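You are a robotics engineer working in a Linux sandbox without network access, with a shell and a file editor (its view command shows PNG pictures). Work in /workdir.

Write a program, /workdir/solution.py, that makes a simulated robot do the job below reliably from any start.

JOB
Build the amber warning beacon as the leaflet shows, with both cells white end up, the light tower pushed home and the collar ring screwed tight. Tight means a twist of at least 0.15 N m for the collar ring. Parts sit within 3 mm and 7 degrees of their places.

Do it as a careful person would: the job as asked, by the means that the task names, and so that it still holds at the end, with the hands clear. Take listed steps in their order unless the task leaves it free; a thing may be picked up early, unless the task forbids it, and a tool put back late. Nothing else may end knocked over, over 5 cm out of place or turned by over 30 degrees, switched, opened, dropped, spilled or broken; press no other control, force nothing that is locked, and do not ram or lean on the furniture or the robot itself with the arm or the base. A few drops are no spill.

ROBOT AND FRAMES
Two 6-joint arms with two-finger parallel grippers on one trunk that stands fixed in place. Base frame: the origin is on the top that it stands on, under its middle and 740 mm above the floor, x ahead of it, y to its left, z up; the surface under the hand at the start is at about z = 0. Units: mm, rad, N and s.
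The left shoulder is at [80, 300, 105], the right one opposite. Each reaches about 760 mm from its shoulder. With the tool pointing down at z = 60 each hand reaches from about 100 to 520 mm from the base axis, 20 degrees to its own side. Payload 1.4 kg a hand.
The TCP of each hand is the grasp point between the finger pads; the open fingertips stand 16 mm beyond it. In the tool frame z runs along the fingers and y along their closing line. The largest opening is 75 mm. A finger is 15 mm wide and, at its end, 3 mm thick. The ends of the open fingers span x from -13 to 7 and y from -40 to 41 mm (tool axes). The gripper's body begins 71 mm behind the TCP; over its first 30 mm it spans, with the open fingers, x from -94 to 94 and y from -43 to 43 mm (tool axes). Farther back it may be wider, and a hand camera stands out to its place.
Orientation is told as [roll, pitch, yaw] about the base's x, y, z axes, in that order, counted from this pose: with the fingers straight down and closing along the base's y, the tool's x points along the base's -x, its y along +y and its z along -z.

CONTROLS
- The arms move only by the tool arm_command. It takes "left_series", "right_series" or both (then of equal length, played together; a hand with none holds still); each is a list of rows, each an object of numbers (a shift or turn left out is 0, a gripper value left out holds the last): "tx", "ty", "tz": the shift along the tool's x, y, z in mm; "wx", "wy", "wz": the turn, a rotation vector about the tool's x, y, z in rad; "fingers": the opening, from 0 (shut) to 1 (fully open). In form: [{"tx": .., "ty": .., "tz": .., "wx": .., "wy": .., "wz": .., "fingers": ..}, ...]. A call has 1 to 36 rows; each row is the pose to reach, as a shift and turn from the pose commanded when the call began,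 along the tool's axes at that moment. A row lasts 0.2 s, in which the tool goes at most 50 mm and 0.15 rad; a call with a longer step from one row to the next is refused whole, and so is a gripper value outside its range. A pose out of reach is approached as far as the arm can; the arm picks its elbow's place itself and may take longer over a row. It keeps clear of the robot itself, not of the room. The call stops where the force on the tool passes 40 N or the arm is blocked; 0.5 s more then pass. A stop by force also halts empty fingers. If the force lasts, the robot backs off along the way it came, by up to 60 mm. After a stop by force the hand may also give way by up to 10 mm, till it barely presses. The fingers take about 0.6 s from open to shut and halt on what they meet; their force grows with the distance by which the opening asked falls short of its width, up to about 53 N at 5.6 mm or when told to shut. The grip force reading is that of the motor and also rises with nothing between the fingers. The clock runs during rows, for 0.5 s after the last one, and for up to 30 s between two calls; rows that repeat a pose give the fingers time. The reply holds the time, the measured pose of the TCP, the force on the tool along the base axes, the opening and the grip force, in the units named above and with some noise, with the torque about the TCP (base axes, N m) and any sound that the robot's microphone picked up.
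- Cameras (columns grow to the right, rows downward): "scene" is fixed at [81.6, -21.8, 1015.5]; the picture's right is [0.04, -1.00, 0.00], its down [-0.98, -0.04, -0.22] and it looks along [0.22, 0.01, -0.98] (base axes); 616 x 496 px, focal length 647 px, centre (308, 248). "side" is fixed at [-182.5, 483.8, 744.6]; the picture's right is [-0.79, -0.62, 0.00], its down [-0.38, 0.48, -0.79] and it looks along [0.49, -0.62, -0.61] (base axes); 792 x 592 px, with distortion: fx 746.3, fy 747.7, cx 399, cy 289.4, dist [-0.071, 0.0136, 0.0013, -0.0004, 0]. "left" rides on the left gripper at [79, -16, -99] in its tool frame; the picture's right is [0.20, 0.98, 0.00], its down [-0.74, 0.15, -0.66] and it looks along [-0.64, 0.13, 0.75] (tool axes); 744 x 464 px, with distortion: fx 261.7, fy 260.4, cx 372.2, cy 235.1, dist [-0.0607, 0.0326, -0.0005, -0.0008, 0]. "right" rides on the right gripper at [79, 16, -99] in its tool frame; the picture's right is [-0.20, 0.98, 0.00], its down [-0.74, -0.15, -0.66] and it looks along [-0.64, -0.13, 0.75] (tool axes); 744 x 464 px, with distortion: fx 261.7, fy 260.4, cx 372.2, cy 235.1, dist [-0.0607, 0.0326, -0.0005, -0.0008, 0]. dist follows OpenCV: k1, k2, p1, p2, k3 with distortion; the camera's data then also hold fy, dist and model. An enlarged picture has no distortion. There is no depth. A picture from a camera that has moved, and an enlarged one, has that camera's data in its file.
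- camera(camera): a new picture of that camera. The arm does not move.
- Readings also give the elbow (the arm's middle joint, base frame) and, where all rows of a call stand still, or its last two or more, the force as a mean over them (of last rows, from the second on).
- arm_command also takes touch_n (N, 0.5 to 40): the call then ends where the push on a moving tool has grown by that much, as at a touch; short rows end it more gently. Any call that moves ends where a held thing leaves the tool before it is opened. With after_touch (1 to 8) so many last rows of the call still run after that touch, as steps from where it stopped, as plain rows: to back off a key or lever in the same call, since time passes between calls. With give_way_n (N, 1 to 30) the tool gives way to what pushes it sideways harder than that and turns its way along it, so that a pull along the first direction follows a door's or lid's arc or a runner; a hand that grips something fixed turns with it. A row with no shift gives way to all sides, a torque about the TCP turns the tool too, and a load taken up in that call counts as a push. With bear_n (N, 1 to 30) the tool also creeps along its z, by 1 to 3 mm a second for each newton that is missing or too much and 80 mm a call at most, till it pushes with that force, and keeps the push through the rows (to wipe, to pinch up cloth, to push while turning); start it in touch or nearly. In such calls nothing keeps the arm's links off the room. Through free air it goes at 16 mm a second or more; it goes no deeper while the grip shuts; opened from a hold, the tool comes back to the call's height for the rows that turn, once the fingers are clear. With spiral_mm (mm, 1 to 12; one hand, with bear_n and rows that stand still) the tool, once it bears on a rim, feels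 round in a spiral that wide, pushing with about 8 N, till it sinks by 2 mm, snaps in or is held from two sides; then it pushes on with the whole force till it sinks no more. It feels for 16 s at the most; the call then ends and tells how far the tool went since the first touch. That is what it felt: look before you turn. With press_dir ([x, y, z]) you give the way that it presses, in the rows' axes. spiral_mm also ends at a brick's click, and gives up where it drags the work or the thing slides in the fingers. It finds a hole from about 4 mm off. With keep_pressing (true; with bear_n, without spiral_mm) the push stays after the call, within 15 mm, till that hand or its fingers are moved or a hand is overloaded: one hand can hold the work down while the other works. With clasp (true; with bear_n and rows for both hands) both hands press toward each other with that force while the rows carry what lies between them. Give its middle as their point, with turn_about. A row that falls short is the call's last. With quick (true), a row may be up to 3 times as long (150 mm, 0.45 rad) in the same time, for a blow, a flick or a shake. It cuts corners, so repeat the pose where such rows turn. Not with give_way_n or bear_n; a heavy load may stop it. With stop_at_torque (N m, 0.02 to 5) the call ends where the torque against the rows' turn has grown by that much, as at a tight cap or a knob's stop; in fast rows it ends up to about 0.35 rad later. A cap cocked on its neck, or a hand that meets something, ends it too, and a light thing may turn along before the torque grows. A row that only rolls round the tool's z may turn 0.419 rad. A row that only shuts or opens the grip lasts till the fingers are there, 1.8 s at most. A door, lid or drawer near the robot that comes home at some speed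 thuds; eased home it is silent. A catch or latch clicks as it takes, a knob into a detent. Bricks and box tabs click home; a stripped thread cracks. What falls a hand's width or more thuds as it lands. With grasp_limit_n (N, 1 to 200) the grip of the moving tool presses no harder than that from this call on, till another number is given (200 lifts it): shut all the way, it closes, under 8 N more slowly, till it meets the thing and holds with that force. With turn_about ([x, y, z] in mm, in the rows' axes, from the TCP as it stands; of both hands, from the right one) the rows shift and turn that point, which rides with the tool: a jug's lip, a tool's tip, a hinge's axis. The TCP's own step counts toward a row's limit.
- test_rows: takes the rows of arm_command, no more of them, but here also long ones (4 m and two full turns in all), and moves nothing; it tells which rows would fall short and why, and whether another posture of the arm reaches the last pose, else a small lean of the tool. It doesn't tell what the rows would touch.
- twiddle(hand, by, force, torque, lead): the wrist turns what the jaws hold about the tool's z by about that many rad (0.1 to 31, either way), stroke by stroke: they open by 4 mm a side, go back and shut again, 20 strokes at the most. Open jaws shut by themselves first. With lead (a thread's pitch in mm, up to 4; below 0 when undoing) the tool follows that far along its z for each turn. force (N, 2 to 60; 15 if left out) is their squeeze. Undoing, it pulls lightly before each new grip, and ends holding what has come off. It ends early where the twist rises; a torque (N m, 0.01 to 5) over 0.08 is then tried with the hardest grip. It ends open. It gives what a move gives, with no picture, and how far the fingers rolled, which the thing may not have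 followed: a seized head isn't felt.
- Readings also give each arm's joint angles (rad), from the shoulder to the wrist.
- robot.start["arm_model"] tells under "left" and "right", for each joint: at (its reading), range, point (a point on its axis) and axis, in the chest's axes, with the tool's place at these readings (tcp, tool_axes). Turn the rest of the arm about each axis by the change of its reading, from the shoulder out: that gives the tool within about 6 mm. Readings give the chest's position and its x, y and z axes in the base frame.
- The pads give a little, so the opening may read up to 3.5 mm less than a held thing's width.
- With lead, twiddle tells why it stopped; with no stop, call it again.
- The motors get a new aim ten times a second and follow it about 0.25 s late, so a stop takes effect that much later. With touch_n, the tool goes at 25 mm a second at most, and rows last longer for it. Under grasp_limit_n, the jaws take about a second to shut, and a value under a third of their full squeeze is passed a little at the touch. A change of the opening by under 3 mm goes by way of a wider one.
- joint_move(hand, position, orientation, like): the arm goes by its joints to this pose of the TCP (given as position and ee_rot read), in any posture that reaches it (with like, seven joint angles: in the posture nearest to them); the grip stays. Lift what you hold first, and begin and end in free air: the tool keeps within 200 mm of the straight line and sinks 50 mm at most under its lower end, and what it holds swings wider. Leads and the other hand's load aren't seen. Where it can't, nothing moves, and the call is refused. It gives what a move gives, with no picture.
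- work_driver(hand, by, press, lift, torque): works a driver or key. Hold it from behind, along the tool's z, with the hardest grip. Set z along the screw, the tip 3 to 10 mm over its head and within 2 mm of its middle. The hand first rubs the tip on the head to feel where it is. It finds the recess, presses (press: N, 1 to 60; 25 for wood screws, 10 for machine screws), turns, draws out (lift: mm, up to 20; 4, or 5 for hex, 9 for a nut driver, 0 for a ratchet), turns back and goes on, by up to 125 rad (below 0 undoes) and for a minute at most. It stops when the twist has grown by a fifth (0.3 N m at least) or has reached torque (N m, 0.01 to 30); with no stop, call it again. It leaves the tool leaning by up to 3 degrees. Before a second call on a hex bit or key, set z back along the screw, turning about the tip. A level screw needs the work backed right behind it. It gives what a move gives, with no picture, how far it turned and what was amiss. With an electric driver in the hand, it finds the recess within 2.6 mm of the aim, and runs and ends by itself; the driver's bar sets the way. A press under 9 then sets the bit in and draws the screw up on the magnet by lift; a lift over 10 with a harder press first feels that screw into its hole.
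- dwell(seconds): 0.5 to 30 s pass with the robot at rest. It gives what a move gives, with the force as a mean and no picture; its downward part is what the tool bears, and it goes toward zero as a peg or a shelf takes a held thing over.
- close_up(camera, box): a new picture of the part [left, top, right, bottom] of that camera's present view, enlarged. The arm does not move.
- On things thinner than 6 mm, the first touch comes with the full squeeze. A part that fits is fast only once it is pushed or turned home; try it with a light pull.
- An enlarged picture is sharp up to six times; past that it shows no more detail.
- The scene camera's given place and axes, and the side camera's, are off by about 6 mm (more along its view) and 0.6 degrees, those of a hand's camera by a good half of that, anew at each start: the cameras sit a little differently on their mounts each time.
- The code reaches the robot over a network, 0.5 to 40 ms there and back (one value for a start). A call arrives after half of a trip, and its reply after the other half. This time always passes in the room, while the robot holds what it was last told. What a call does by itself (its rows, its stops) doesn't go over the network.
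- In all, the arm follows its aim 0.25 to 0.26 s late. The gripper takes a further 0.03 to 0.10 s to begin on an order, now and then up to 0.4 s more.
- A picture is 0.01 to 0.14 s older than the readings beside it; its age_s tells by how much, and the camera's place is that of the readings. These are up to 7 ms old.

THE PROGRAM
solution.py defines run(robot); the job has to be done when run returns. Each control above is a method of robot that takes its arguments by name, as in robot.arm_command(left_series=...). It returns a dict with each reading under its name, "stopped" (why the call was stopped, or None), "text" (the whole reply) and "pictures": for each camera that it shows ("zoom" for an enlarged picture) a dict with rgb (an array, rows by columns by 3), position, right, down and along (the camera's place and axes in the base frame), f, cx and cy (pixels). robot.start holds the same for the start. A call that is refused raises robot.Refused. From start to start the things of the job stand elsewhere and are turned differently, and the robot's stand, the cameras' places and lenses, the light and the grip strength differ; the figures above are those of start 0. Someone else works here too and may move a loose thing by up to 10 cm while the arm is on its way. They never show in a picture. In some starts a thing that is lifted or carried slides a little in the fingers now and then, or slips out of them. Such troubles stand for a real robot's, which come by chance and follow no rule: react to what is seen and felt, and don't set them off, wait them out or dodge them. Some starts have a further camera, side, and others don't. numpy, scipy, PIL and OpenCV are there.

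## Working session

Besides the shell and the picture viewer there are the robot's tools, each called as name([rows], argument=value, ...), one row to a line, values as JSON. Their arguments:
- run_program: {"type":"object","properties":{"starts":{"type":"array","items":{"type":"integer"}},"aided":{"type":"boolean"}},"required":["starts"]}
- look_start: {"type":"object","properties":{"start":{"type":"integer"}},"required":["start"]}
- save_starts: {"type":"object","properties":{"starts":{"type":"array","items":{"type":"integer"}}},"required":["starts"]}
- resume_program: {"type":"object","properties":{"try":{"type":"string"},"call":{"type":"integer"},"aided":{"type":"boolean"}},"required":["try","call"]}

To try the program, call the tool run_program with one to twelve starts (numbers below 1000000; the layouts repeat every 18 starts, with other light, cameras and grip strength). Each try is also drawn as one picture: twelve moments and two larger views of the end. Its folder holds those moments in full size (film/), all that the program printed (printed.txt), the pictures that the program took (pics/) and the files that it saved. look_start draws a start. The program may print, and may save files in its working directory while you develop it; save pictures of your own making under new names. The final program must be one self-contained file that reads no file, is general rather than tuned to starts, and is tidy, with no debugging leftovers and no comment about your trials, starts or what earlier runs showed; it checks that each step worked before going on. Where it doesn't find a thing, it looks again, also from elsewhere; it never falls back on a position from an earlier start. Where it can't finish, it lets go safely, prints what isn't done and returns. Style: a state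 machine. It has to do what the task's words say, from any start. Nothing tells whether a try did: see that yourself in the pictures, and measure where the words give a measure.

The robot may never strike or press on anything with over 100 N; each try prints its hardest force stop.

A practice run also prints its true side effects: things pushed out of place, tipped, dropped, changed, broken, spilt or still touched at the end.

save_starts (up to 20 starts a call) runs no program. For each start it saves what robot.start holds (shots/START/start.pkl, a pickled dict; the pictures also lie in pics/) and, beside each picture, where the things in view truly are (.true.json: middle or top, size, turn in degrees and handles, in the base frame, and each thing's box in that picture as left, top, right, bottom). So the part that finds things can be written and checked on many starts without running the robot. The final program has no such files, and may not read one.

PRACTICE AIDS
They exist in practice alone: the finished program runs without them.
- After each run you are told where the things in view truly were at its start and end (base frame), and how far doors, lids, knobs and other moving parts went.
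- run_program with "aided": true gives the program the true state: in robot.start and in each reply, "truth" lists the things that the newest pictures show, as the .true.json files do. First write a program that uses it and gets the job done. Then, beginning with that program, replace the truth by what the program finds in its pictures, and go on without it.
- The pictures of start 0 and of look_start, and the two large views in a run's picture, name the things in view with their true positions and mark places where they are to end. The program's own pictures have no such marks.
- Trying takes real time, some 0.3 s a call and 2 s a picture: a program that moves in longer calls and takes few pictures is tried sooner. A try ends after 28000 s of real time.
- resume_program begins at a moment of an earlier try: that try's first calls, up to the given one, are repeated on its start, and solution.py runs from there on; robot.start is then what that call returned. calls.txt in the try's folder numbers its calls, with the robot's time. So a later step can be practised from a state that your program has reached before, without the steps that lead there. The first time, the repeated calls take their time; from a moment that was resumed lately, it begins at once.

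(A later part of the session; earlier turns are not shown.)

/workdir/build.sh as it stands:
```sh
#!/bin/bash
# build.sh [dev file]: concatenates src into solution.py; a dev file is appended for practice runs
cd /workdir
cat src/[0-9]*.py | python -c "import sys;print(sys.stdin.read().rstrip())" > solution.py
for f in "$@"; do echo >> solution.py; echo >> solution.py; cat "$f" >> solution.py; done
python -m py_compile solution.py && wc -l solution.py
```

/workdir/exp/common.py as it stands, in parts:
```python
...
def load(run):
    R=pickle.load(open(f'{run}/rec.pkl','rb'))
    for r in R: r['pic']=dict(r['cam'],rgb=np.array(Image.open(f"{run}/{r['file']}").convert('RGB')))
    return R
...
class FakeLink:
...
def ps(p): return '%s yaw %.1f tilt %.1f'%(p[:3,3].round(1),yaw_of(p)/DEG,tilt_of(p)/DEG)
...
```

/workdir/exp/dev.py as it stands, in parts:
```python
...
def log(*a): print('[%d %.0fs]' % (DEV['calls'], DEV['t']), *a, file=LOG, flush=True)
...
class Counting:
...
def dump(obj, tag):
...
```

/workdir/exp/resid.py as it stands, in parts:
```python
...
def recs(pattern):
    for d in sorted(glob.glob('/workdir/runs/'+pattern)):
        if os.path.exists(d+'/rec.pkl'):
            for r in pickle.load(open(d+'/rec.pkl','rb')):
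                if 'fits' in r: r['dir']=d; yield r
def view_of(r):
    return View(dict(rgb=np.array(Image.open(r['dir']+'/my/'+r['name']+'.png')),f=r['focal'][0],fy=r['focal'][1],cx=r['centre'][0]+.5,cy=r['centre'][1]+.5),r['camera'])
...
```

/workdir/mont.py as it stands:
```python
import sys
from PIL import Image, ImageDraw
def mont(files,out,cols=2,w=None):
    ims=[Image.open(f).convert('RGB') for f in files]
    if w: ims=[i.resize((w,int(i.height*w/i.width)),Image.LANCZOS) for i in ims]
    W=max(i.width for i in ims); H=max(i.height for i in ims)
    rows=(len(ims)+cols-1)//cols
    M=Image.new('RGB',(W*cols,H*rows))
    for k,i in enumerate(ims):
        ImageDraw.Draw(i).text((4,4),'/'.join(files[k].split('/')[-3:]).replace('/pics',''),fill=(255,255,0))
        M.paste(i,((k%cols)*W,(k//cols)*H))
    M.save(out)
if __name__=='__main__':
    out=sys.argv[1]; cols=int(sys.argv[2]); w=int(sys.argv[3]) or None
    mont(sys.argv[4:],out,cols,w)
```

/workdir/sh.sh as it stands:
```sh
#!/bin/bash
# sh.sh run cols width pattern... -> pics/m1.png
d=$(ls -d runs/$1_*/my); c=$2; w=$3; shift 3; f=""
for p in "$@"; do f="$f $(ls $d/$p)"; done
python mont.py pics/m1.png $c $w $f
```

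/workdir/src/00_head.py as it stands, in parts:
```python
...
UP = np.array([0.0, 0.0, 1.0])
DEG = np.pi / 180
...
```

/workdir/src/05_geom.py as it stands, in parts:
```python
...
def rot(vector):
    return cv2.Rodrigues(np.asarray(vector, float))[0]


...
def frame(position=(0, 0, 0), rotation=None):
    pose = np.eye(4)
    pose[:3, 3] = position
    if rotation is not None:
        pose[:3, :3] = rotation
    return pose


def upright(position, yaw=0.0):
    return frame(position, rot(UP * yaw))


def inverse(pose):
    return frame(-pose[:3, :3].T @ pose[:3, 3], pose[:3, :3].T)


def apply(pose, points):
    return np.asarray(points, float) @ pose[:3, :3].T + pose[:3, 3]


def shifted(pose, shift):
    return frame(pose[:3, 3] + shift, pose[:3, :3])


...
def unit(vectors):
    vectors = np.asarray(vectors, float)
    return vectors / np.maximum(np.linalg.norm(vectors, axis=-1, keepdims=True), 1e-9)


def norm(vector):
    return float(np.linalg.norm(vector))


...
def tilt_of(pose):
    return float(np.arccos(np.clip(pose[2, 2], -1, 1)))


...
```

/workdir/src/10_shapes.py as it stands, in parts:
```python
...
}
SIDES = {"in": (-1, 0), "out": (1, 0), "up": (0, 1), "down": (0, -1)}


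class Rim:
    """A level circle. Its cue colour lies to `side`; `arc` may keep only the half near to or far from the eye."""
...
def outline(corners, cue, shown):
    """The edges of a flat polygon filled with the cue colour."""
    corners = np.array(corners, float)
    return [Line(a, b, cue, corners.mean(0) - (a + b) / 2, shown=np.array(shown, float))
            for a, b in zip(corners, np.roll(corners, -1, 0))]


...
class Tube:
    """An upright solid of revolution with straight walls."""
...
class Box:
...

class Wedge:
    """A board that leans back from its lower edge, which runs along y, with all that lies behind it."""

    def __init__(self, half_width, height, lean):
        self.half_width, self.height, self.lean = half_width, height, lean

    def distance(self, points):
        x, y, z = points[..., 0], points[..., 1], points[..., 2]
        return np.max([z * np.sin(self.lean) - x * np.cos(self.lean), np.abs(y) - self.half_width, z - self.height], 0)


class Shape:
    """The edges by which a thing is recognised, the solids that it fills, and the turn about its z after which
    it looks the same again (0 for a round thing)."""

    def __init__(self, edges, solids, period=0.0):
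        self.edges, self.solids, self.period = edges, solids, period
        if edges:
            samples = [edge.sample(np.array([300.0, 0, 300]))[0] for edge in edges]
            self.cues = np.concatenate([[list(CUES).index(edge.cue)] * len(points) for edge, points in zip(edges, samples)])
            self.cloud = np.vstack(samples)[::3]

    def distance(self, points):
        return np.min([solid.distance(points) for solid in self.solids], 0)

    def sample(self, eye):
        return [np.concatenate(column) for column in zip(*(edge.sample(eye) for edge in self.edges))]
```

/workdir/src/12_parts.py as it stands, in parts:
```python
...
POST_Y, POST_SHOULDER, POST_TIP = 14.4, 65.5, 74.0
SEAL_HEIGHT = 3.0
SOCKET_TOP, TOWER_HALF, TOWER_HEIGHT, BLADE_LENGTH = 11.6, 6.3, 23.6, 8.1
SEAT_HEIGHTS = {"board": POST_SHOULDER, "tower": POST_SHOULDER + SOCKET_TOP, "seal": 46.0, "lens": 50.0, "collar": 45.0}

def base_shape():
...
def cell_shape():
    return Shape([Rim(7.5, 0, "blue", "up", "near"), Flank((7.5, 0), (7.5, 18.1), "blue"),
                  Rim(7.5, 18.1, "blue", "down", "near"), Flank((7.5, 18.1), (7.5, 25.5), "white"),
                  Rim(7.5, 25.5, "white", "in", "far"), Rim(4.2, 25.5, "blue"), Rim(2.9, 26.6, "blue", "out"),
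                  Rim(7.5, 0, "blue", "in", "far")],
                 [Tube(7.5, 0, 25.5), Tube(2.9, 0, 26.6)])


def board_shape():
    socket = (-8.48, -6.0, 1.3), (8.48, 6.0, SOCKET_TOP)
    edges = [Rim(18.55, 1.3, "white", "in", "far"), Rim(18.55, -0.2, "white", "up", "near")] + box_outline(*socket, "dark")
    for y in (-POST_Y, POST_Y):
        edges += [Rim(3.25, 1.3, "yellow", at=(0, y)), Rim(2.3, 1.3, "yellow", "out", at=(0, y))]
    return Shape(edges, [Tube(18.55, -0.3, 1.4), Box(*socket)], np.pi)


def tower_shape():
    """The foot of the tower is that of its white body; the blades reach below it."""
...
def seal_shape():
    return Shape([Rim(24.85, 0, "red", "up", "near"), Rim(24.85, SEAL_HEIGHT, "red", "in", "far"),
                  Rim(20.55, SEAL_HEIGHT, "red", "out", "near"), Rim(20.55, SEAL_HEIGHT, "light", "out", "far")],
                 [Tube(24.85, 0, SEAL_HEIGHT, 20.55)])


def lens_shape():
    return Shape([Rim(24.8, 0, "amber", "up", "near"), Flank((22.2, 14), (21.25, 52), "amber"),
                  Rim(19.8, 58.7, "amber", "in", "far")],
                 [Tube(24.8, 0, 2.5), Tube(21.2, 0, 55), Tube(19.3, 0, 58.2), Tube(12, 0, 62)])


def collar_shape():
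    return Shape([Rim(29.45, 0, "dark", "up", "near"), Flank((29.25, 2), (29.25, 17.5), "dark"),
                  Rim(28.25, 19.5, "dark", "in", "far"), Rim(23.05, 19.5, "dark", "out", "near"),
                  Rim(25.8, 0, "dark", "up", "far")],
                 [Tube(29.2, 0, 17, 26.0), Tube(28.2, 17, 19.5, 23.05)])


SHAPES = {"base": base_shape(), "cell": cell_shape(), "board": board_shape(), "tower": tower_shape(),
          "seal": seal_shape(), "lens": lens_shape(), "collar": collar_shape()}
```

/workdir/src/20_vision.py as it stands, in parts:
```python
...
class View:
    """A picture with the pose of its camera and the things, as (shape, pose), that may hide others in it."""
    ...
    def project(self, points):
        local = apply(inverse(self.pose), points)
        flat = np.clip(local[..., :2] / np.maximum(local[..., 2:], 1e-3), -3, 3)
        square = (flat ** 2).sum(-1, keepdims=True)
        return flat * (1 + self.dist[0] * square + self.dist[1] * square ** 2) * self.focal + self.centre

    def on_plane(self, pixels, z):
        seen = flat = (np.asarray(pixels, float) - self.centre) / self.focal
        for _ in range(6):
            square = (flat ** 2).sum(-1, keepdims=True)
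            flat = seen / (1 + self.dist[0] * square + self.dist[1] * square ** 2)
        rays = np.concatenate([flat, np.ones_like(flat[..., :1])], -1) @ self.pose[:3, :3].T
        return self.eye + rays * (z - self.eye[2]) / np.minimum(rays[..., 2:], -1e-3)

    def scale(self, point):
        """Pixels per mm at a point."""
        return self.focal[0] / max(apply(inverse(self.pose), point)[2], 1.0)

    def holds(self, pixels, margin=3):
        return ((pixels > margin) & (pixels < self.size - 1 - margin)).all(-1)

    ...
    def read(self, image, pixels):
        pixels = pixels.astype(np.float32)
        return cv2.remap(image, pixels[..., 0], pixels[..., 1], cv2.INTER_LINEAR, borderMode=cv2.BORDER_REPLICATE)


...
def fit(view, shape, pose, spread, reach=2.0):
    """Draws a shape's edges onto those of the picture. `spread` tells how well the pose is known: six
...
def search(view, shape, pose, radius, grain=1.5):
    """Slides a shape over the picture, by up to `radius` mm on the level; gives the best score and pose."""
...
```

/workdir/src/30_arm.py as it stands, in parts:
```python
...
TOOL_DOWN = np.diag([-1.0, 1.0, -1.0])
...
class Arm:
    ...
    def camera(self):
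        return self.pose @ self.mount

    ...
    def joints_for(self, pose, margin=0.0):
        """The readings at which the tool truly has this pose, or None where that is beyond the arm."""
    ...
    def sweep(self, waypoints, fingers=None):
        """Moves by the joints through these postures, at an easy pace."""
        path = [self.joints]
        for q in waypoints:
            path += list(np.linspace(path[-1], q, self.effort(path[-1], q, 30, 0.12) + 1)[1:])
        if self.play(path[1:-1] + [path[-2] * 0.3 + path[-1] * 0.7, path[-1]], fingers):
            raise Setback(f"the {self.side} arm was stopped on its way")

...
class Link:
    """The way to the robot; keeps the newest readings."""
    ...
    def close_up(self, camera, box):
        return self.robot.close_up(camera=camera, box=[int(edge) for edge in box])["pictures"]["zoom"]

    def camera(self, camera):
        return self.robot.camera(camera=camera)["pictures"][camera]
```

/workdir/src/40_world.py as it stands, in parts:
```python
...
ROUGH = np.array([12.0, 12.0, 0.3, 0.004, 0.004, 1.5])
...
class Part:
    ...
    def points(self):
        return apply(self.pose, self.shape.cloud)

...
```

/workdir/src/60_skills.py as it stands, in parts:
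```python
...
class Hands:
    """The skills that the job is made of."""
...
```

View /workdir/pics/m1.png

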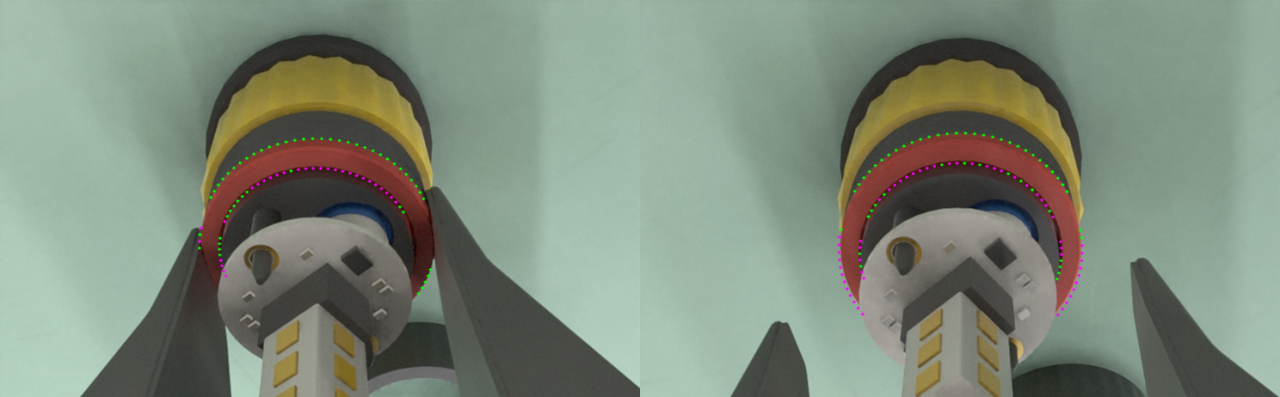

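```bash
cd /workdir && python - <<'EOF'
import re
s=open('src/12_parts.py').read()
s=s.replace("SEAL_HEIGHT = 3.0","SEAL_HEIGHT = 3.5").replace("24.85","24.7").replace("20.55","20.6").replace('"collar": 45.0','"collar": 41.5')
open('src/12_parts.py','w').write(s)
EOF
python mont.py pics/m1.png 3 520 shots/1/pics/000_scene.png shots/2/pics/000_scene.png shots/5/pics/000_scene.png shots/9/pics/000_scene.png shots/11/pics/000_scene.png shots/16/pics/000_scene.png
python - <<'EOF'
exec(open('/workdir/exp/common.py').read())
for k in range(18):
    s=FakeLink(k).reply; p=s['pictures']['scene']; v=View(p); W,H=v.size
    c=v.on_plane([[0,0],[W,0],[W,H],[0,H]],0)[:,:2].round()
    print(k,np.round(p['position']),round(p['f']),v.size,'px/mm %.2f'%v.scale(np.array([280,-150,0.])),c.astype(int).tolist(),'side' in s['pictures'])
EOF
```

```text
0 [  82.  -22. 1016.] 647 [616 496] px/mm 0.63 [[731, 544], [774, -537], [-52, -484], [-87, 427]] True
1 [ -38.   -9. 1056.] 547 [616 496] px/mm 0.50 [[793, 710], [833, -681], [-207, -565], [-238, 535]] True
2 [ 108.  181. 1096.] 681 [616 496] px/mm 0.60 [[966, -941], [-419, -1131], [-337, -40], [595, 87]] True
3 [ 41. -61. 965.] 503 [616 496] px/mm 0.51 [[742, 725], [923, -639], [-107, -630], [-250, 448]] True
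4 [ 220. -324. 1119.] 500 [616 496] px/mm 0.44 [[-277, 732], [1219, 282], [747, -793], [-476, -426]] True
5 [-91. -12. 624.] 299 [616 496] px/mm 0.41 [[1866, 1119], [1357, -1752], [-277, -488], [-102, 497]] True
6 [  -3. -112. 1076.] 546 [616 496] px/mm 0.49 [[773, 624], [849, -761], [-195, -688], [-257, 439]] True
7 [  -5.   84. 1048.] 614 [616 496] px/mm 0.55 [[1150, 160], [474, -970], [-282, -319], [218, 518]] True
8 [ 485.  193. 1020.] 681 [616 496] px/mm 0.62 [[376, -991], [-612, -266], [81, 379], [783, -135]] True
9 [-40.  80. 998.] 565 [616 496] px/mm 0.53 [[1016, 395], [552, -851], [-314, -354], [35, 585]] True
10 [ 530. -438. 1373.] 672 [616 496] px/mm 0.47 [[-649, -433], [223, 702], [1011, -57], [287, -999]] True
11 [-66. -36. 963.] 575 [616 496] px/mm 0.56 [[800, 670], [882, -630], [-91, -513], [-151, 433]] True
12 [ 416.  159. 1065.] 681 [616 496] px/mm 0.61 [[375, -936], [-603, -248], [37, 408], [777, -113]] True
13 [ -18.   -1. 1048.] 656 [616 496] px/mm 0.60 [[637, 532], [624, -551], [-202, -466], [-191, 467]] True
14 [ -46.  147. 1014.] 681 [616 496] px/mm 0.62 [[1075, -124], [228, -975], [-299, -212], [311, 400]] True
15 [ 186.   85. 1036.] 540 [616 496] px/mm 0.51 [[888, -525], [-388, -650], [-401, 330], [712, 439]] True
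16 [  50.  -37. 1031.] 604 [616 496] px/mm 0.57 [[782, 528], [741, -653], [-149, -524], [-115, 462]] True
17 [  68.   22. 1074.] 503 [616 496] px/mm 0.46 [[973, 642], [771, -823], [-309, -545], [-142, 667]] True
```

View /workdir/pics/m1.png

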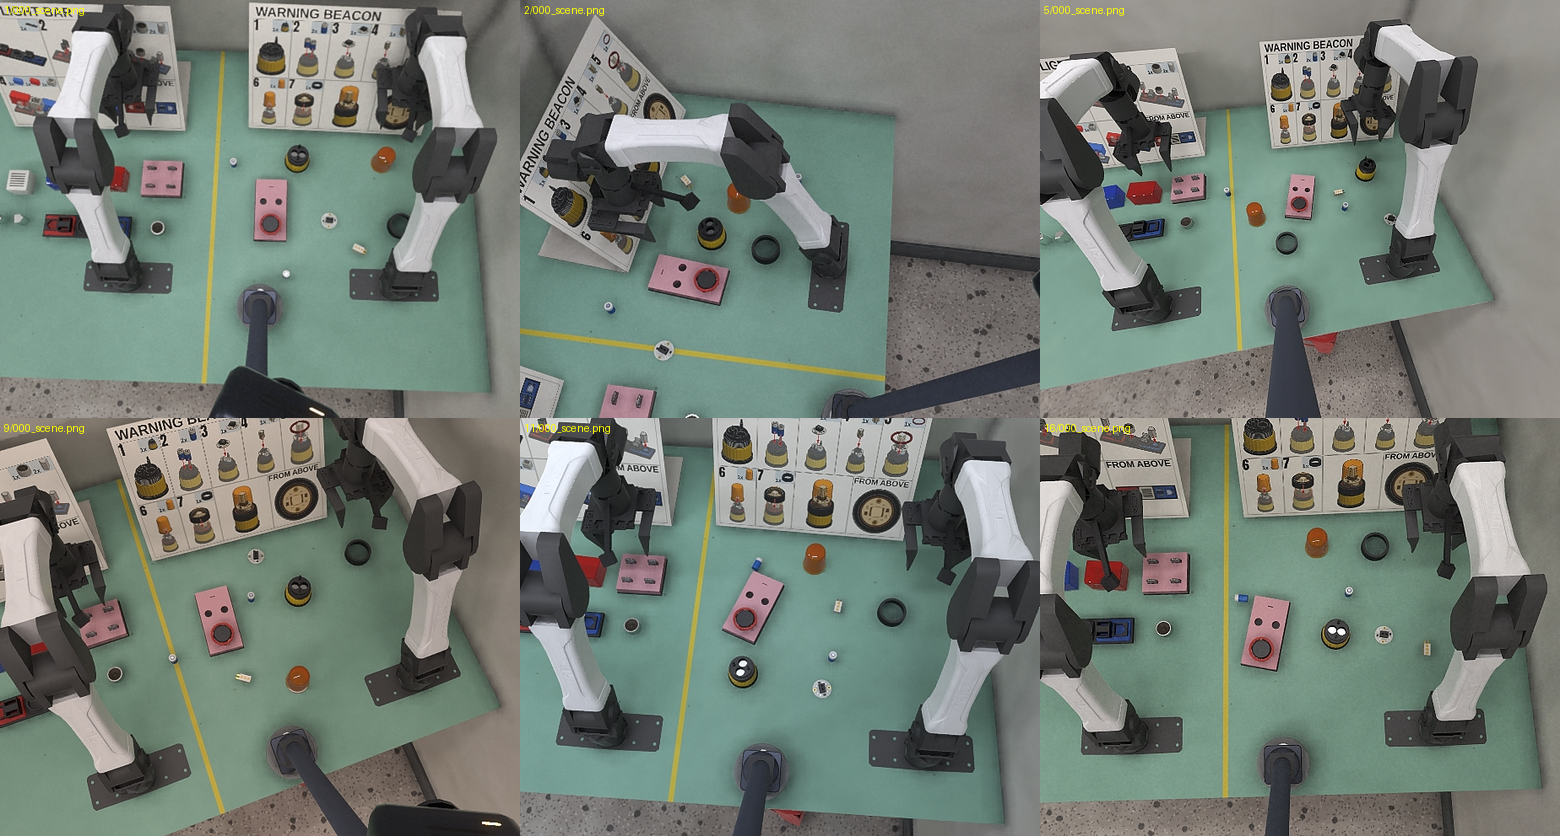

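```bash
cd /workdir && python - <<'EOF'
import json,glob,numpy as np
for k in range(18):
    T={}
    for f in glob.glob(f'shots/{k}/pics/*.true.json'):
        for t in json.load(open(f))['things']: T[(t['name'],tuple(t['centre']))]=t
    T=list(T.values()); job=('beacon base','blue cell','round flasher board','seal ring','amber lens','light tower','collar ring')
    P=[t for t in T if t['name'] in job]; O=[t for t in T if t['name'] not in job and t['name']!='leaflet' and not(t['name']=='parts holder' and t['centre'][2]==15)]
    def gap(p,o):
        a=np.radians(o['yaw']); d=np.array(p['centre'][:2])-o['centre'][:2]; l=np.abs([d@[np.cos(a),np.sin(a)],d@[-np.sin(a),np.cos(a)]])-np.array(o['size'][:2])/2
        return np.hypot(*np.maximum(l,0))-max(p['size'][:2])/2
    h=[t for t in T if t['name']=='parts holder' and t['centre'][2]==15][0]; s=[t for t in P if t['name']=='seal ring']
    print(k,len(P),[(t['centre'][:2],t['yaw']) for t in T if t['name']=='leaflet'],'maxx',max(t['centre'][0] for t in P),'gap other %.0f'%min(gap(p,o) for p in P for o in O),'holder',h['size'],h['yaw'],s and (np.array(s[0]['centre'])-h['centre']).tolist(),'gap %.0f'%min(gap(p,h) for p in P if p['name']!='seal ring'))
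EOF
ls runs/013_start0/my | grep seal | head -3; ls runs/004_start0/my | head -30 | tr '\n' ' '
```

```text
213_seal.jpg
213_seal.png
215_seal.jpg
000_f75.png 001_f75_z.png 002_f40.png 003_f40_z.png 004_f15.png 005_f15_z.png 006_f0.png 007_f0_z.png 008_f0_zz.png 009_tower.png 010_tower_z.png 011_tower.png 012_tower_z.png 013_tower.png 014_tower_z.png 015_base.png 016_base_z.png 017_base.png 018_base_z.png 019_base.png 020_base_z.png 021_base.png 022_base_z.png 023_lens.png 024_lens_z.png 025_lens.png 026_lens_z.png 027_collar.png 028_collar_z.png 029_collar.png Traceback (most recent call last):
  File "<stdin>", line 11, in <module>
IndexError: list index out of range
```

```bash
cd /workdir && python - <<'EOF'
import json,glob,numpy as np
for k in range(18):
    T={}
    for f in glob.glob(f'shots/{k}/pics/*.true.json'):
        for t in json.load(open(f))['things']: T[(t['name'],tuple(t['centre']))]=t
    T=list(T.values()); job=('beacon base','blue cell','round flasher board','seal ring','amber lens','light tower','collar ring')
    P=[t for t in T if t['name'] in job]; hs=[t for t in T if t['name']=='parts holder' and max(t['size'][:2])>140 and min(t['size'][:2])<85]; O=[t for t in T if t['name'] not in job and t['name']!='leaflet' and t not in hs]
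    def gap(p,o):
        a=np.radians(o['yaw']); d=np.array(p['centre'][:2])-o['centre'][:2]; l=np.abs([d@[np.cos(a),np.sin(a)],d@[-np.sin(a),np.cos(a)]])-np.array(o['size'][:2])/2
        return np.hypot(*np.maximum(l,0))-max(p['size'][:2])/2
    s=[t for t in P if t['name']=='seal ring']; h=hs and hs[0]
    print(k,len(P),[(*t['centre'][:2],t['yaw']) for t in T if t['name']=='leaflet'],'maxx',max(t['centre'][0] for t in P),'gap %.0f'%min([gap(p,o) for p in P for o in O]+[999]),h and (h['size'],h['yaw'],s and (np.array(s[0]['centre'])-h['centre']).tolist(),round(min(gap(p,h) for p in P if p['name']!='seal ring'))))
EOF
./sh.sh 013 2 560 '213_seal.png' '215_seal.png'
```

```text
0 8 [] maxx 445.0 gap 112 []
1 8 [(517.0, 405.0, -90.0), (525.0, -171.0, -91.0)] maxx 351.0 gap 112 []
2 8 [(539.0, -443.0, -94.0), (617.0, 205.0, -90.0)] maxx 472.0 gap 57 ([76.0, 148.0, 29.0], -95.0, [-38.0, 4.0, 12.0], 34)
3 8 [] maxx 380.0 gap 132 []
4 8 [(627.0, -333.0, -87.0), (617.0, 205.0, -90.0)] maxx 441.0 gap 185 ([76.0, 148.0, 29.0], -101.0, [-37.0, 7.0, 12.0], 109)
5 8 [] maxx 360.0 gap 58 []
6 8 [(617.0, 305.0, -90.0)] maxx 466.0 gap 110 []
7 8 [] maxx 420.0 gap 245 []
8 8 [] maxx 422.0 gap 206 []
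9 8 [] maxx 438.0 gap 101 []
10 8 [] maxx 410.0 gap 154 ([76.0, 148.0, 29.0], -119.0, [-34.0, 19.0, 12.0], 23)
11 8 [] maxx 446.0 gap 167 []
12 8 [] maxx 458.0 gap 117 []
13 8 [(517.0, 455.0, -90.0), (517.0, -118.0, -90.0)] maxx 349.0 gap 72 []
14 8 [(528.0, -152.0, -90.0)] maxx 302.0 gap 132 []
15 8 [] maxx 406.0 gap 183 []
16 8 [] maxx 446.0 gap 103 []
17 8 [(547.0, -203.0, -89.0)] maxx 378.0 gap 114 []
```

View /workdir/pics/m1.png

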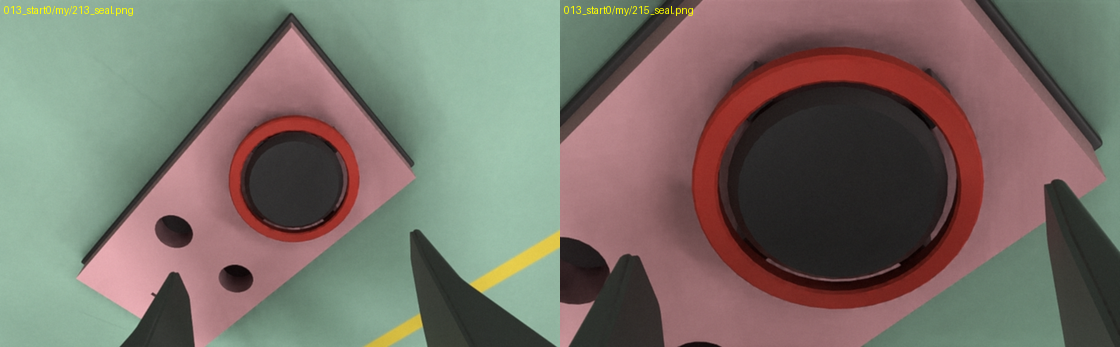

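```bash
cd /workdir && cat > exp/t6.py <<'EOF'
exec(open('/workdir/exp/resid.py').read())
r=[r for r in recs('013*') if r['name']=='213_seal'][0]; v=view_of(r); s=r['fits'][0]['pose']
f=fit(v,SHAPES['seal'],s,[5,5,5,.01,.01,.01],1); s=f.pose; print(ps(s)); k=744/560
for z in (10,12,14,16):
    P=v.on_plane(np.array([(291,26),(415,178),(77,277)])*k,s[2,3]-25+z); a,b=P[1]-P[0],P[2]-P[0]; d=s[:3,3]-P[0]
    print(z,norm(a),norm(b),d@unit(a),d@unit(b))
for z in (0,2):
    P=v.on_plane(np.array([(291,14),(414,163),(82,262)])*k,s[2,3]-25+z); a,b=P[1]-P[0],P[2]-P[0]; d=s[:3,3]-P[0]; print(z,norm(a),norm(b),d@unit(a),d@unit(b))
rgb=v.rgb; print([rgb[int(y*k),int(x*k)] for x,y in ((200,200),(100,100),(290,125),(500,260))])
EOF
python exp/t6.py
```

```text
[264.7  49.8  24.4] yaw 92.0 tilt 0.2
10 75.04818215810313 148.01353128381845 35.76853733059447 33.60174822001991
12 74.20122513857888 146.3431230780433 35.97714860925604 33.772589332654675
14 73.35426811905461 144.67271487226816 36.185759887917605 33.94343044528947
16 72.50731109953036 143.00230666649298 36.39437116657916 34.11427155792424
0 75.80438584478271 148.41657209724136 36.82456041272068 35.18798790495196
2 74.99458950485918 146.83108076281587 37.00380495199002 35.331828873138164
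[array([189., 139., 144.], dtype=float32), array([145., 176., 157.], dtype=float32), array([168.,  58.,  51.], dtype=float32), array([153., 187., 167.], dtype=float32)]
```

```bash
cd /workdir && python - <<'EOF'
s=open('src/12_parts.py').read()
s=s.replace('''SHAPES = {"base": base_shape(), "cell": cell_shape(), "board": board_shape(), "tower": tower_shape(),
          "seal": seal_shape(), "lens": lens_shape(), "collar": collar_shape()}
''','''def holder_shape():
    """The pink slab on whose boss the seal ring comes; the boss is at its origin."""
    corners = [(x, y, HOLDER_TOP) for x, y in ((-34, -36), (110, -36), (110, 36), (-34, 36))]
    return Shape(outline(corners, "red", UP) + [Rim(18.5, 29.5, "dark", "in", "far")],
                 [Box((-36, -38, 0), (112, 38, 3)), Box((-34, -36, 0), (110, 36, HOLDER_TOP - 0.5)), Tube(19.5, 0, 29)],
                 2 * np.pi)


def on_side(radius, roll=0.0):
    return frame(UP * radius, rot([np.pi / 2, 0, 0]) @ rot(UP * roll))


SHAPES = {"base": base_shape(), "cell": cell_shape(), "board": board_shape(), "tower": tower_shape(),
          "seal": seal_shape(), "lens": lens_shape(), "collar": collar_shape(), "holder": holder_shape()}
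# The ways in which each thing may rest on the table.
POSTURES = {kind: [frame()] for kind in SHAPES}
POSTURES["cell"].append(on_side(7.5))
POSTURES["seal"].append(frame(UP * 25))
POSTURES["tower"] = [on_side(6.65), on_side(6.65, np.pi / 2)]
''')
s=s.replace("SEAL_HEIGHT = 3.5","SEAL_HEIGHT, HOLDER_TOP = 3.5, 15.5")
open('src/12_parts.py','w').write(s)
s=open('src/10_shapes.py').read()
a=s.index('class Wedge:'); b=s.index('class Shape:')
s=s[:a]+'''class Relief:
    """What stands on the marked cells of the table's grid: up to `height`, leaning away from the free cells."""

    def __init__(self, marked, height, lean=0.0):
        self.gaps = CELL * (ndimage.distance_transform_edt(~marked) - ndimage.distance_transform_edt(marked))
        self.height, self.lean = height, lean

    def distance(self, points):
        gaps, z = self.gaps[cells_at(points)], points[..., 2]
        return np.maximum(gaps * np.cos(self.lean) + z * np.sin(self.lean), z - self.height)


def cells_at(points):
    index = np.rint((points[..., :2] - GRID[0, 0, :2]) / CELL).astype(int)
    return tuple(np.moveaxis(np.clip(index, 0, np.array(GRID.shape[:2]) - 1), -1, 0))


'''+s[b:]
s=s.replace('''SIDES = {"in": (-1, 0), "out": (1, 0), "up": (0, 1), "down": (0, -1)}
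''','''SIDES = {"in": (-1, 0), "out": (1, 0), "up": (0, 1), "down": (0, -1)}
CELL = 4.0
GRID = np.stack(np.meshgrid(np.arange(-60, 720, CELL), np.arange(-800, 700, CELL), [0.0], indexing="ij"), -1)[:, :, 0]
''')
open('src/10_shapes.py','w').write(s)
EOF
cat > src/45_survey.py <<'EOF'
# ---------------------------------------------------------------- finding things on the table

TILE_SCALE, PATCH = 1.8, 48.0
WORK_AREA = (GRID[..., 0] > 0) & (GRID[..., 0] < 580) & (GRID[..., 1] < 400)


def bare_mat(view):
    """Marks the pixels that show the green mat or its yellow tape."""
    logs = np.log(cv2.GaussianBlur(view.rgb, (0, 0), 0.7) + 4)
    green, yellow, light = logs @ [-0.75, 1, -0.25], logs @ [0.5, 0.5, -1], logs.mean(-1)
    likely = green > np.percentile(green, 80)
    mat = (green > 0.55 * np.median(green[likely])) & (light > np.median(light[likely]) - 0.8)
    return mat | ((yellow > 0.55) & (np.abs(logs[..., 0] - logs[..., 1]) < 0.3))


def shadow_of(view, spheres):
    """Marks the pixels that these spheres cover."""
    image = np.zeros(view.size[::-1], np.uint8)
    for centre, radius in zip(spheres[:, :3], spheres[:, 3]):
        if apply(inverse(view.pose), centre)[2] > 2 * radius:
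            cv2.circle(image, view.project(centre).astype(int).tolist(), int(radius * view.scale(centre)) + 1, 1, -1)
    return image > 0


def on_grid(view, mask):
    """A mask of pixels as it falls on the table's grid."""
    pixels = view.project(GRID)
    return (view.read(mask.astype(np.float32), pixels) > 0.5) & view.holds(pixels, 1)


def block(*sides):
    return np.ones([int(side / CELL) | 1 for side in sides], bool)


def guesses(kind, place, step):
    """The poses in which a thing may rest with its middle at a place, `step` rad apart."""
    shape = SHAPES[kind]
    for posture in POSTURES[kind]:
        period = 2 * np.pi if tilt_of(posture) > 1 else shape.period
        centred = shifted(posture, -apply(posture, shape.cloud).mean(0) * [1, 1, 0]) if tilt_of(posture) > 1 else posture
        for yaw in np.arange(0, max(period, step / 2), step):
            yield upright(place * [1, 1, 0], yaw) @ centred


def detect(view, kind, places, radius):
    """Things of one kind within `radius` of these places, as fits."""
    shape, results = SHAPES[kind], []
    for place in places:
        found = [search(view, shape, guess, radius, 2.0) for guess in guesses(kind, place, (90 if kind == "base" else 22.5) * DEG)]
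        for score, pose in sorted(found, key=first, reverse=True)[:3]:
            if score > 0.25:
                result = fit(view, shape, pose, ROUGH * [0.3, 0.3, 3, 1, 1, 0.2], 2.5)
                results.append(fit(view, shape, result.pose, ROUGH * [0.3, 0.3, 3, 1, 1, 0.2], 1.2))
                results[-1].score = search(view, shape, results[-1].pose, 0, 1.5)[0]
    return results


class Survey:
    """Gathers what the cameras show of the table: where the mat is bare, and which parts seem to lie where."""

    def __init__(self, link, world):
        self.link, self.world = link, world
        self.bare, self.taken = np.zeros((2, *GRID.shape[:2]), bool)
        self.charts, self.finds = [], []

    def chart(self, view):
        """Enters a fixed camera's whole view; gives the cells on which something stands in it."""
        robot = np.vstack([arm.outline + [0, 0, 0, 16] for arm in self.world.arms] + [POLE])
        clear = on_grid(view, ~shadow_of(view, robot))
        bare = on_grid(view, bare_mat(view))
        self.bare |= bare & clear
        self.taken |= clear & ~bare
        self.charts.append(view)
        return clear & ~bare

    def front(self):
        """Marks the cells that lie at or behind the far end of the mat, where the leaflets lean."""
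        taken = self.taken & ~self.bare & (GRID[..., 0] > 300)
        wide = ndimage.binary_opening(ndimage.binary_closing(taken, block(24, 24)) , block(40, 160))
        return wide
EOF
cat > exp/s1.py <<'EOF'
def run(robot):
    link=Link(Counting(robot)); H=Hands(link); arm=H.arms[0]; out=[]
    def keep(tag,pic): out.append(dict(tag=tag,pic={k:(cv2.imencode('.png',v)[1] if k=='rgb' else v) for k,v in pic.items()},reply={k:v for k,v in link.reply.items() if k not in('pictures','truth')}))
    def tiles(cam,wide):
        v=View(wide); c=np.array([280,-150,0.]); zoom=np.clip(1.8/v.scale(c),1,5.9); size=v.size/zoom; step=size-70*v.scale(c)
        px=v.project(GRID[(GRID[...,0]>50)&(GRID[...,0]<500)&(GRID[...,1]<200)&(GRID[...,1]>-520)]); px=px[v.holds(px)]
        lo,hi=px.min(0),px.max(0); n=np.ceil((hi-lo-size)/step).astype(int)+1
        for a in np.linspace(lo[0],hi[0]-size[0],n[0]):
            for b in np.linspace(lo[1],hi[1]-size[1],n[1]):
                if ((px>[a,b]+size*.15)&(px<[a,b]+size*.85)).all(1).any(): keep(cam+'_tile',link.close_up(cam,[a,b,a+size[0],b+size[1]]))
    for cam in ('scene','side','right'):
        if cam in robot.start['pictures']: keep(cam,robot.start['pictures'][cam])
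    tiles('scene',robot.start['pictures']['scene'])
    for k,(sw,r) in enumerate(((50,260),(0,170))):
        T=upright(arm.foot*[1,1,0],sw*DEG)@frame([r,0,150],TOOL_DOWN); q=arm.joints_for(T)
        if k==0: arm.sweep([arm.joints_for(frame([340,-300,150],TOOL_DOWN)),q])
        else: arm.sweep([q])
        if k==0:
            w=link.camera('scene'); keep('scene',w); tiles('scene',w)
            if 'side' in robot.start['pictures']: keep('side',link.camera('side'))
        keep('right',link.camera('right'))
        for a in (60,312): keep('right_tile',link.close_up('right',[a,0,a+372,232]))
    pickle.dump(out,open('views.pkl','wb'))
EOF
./build.sh exp/dev.py exp/s1.py
```

```text
1636 solution.py
```

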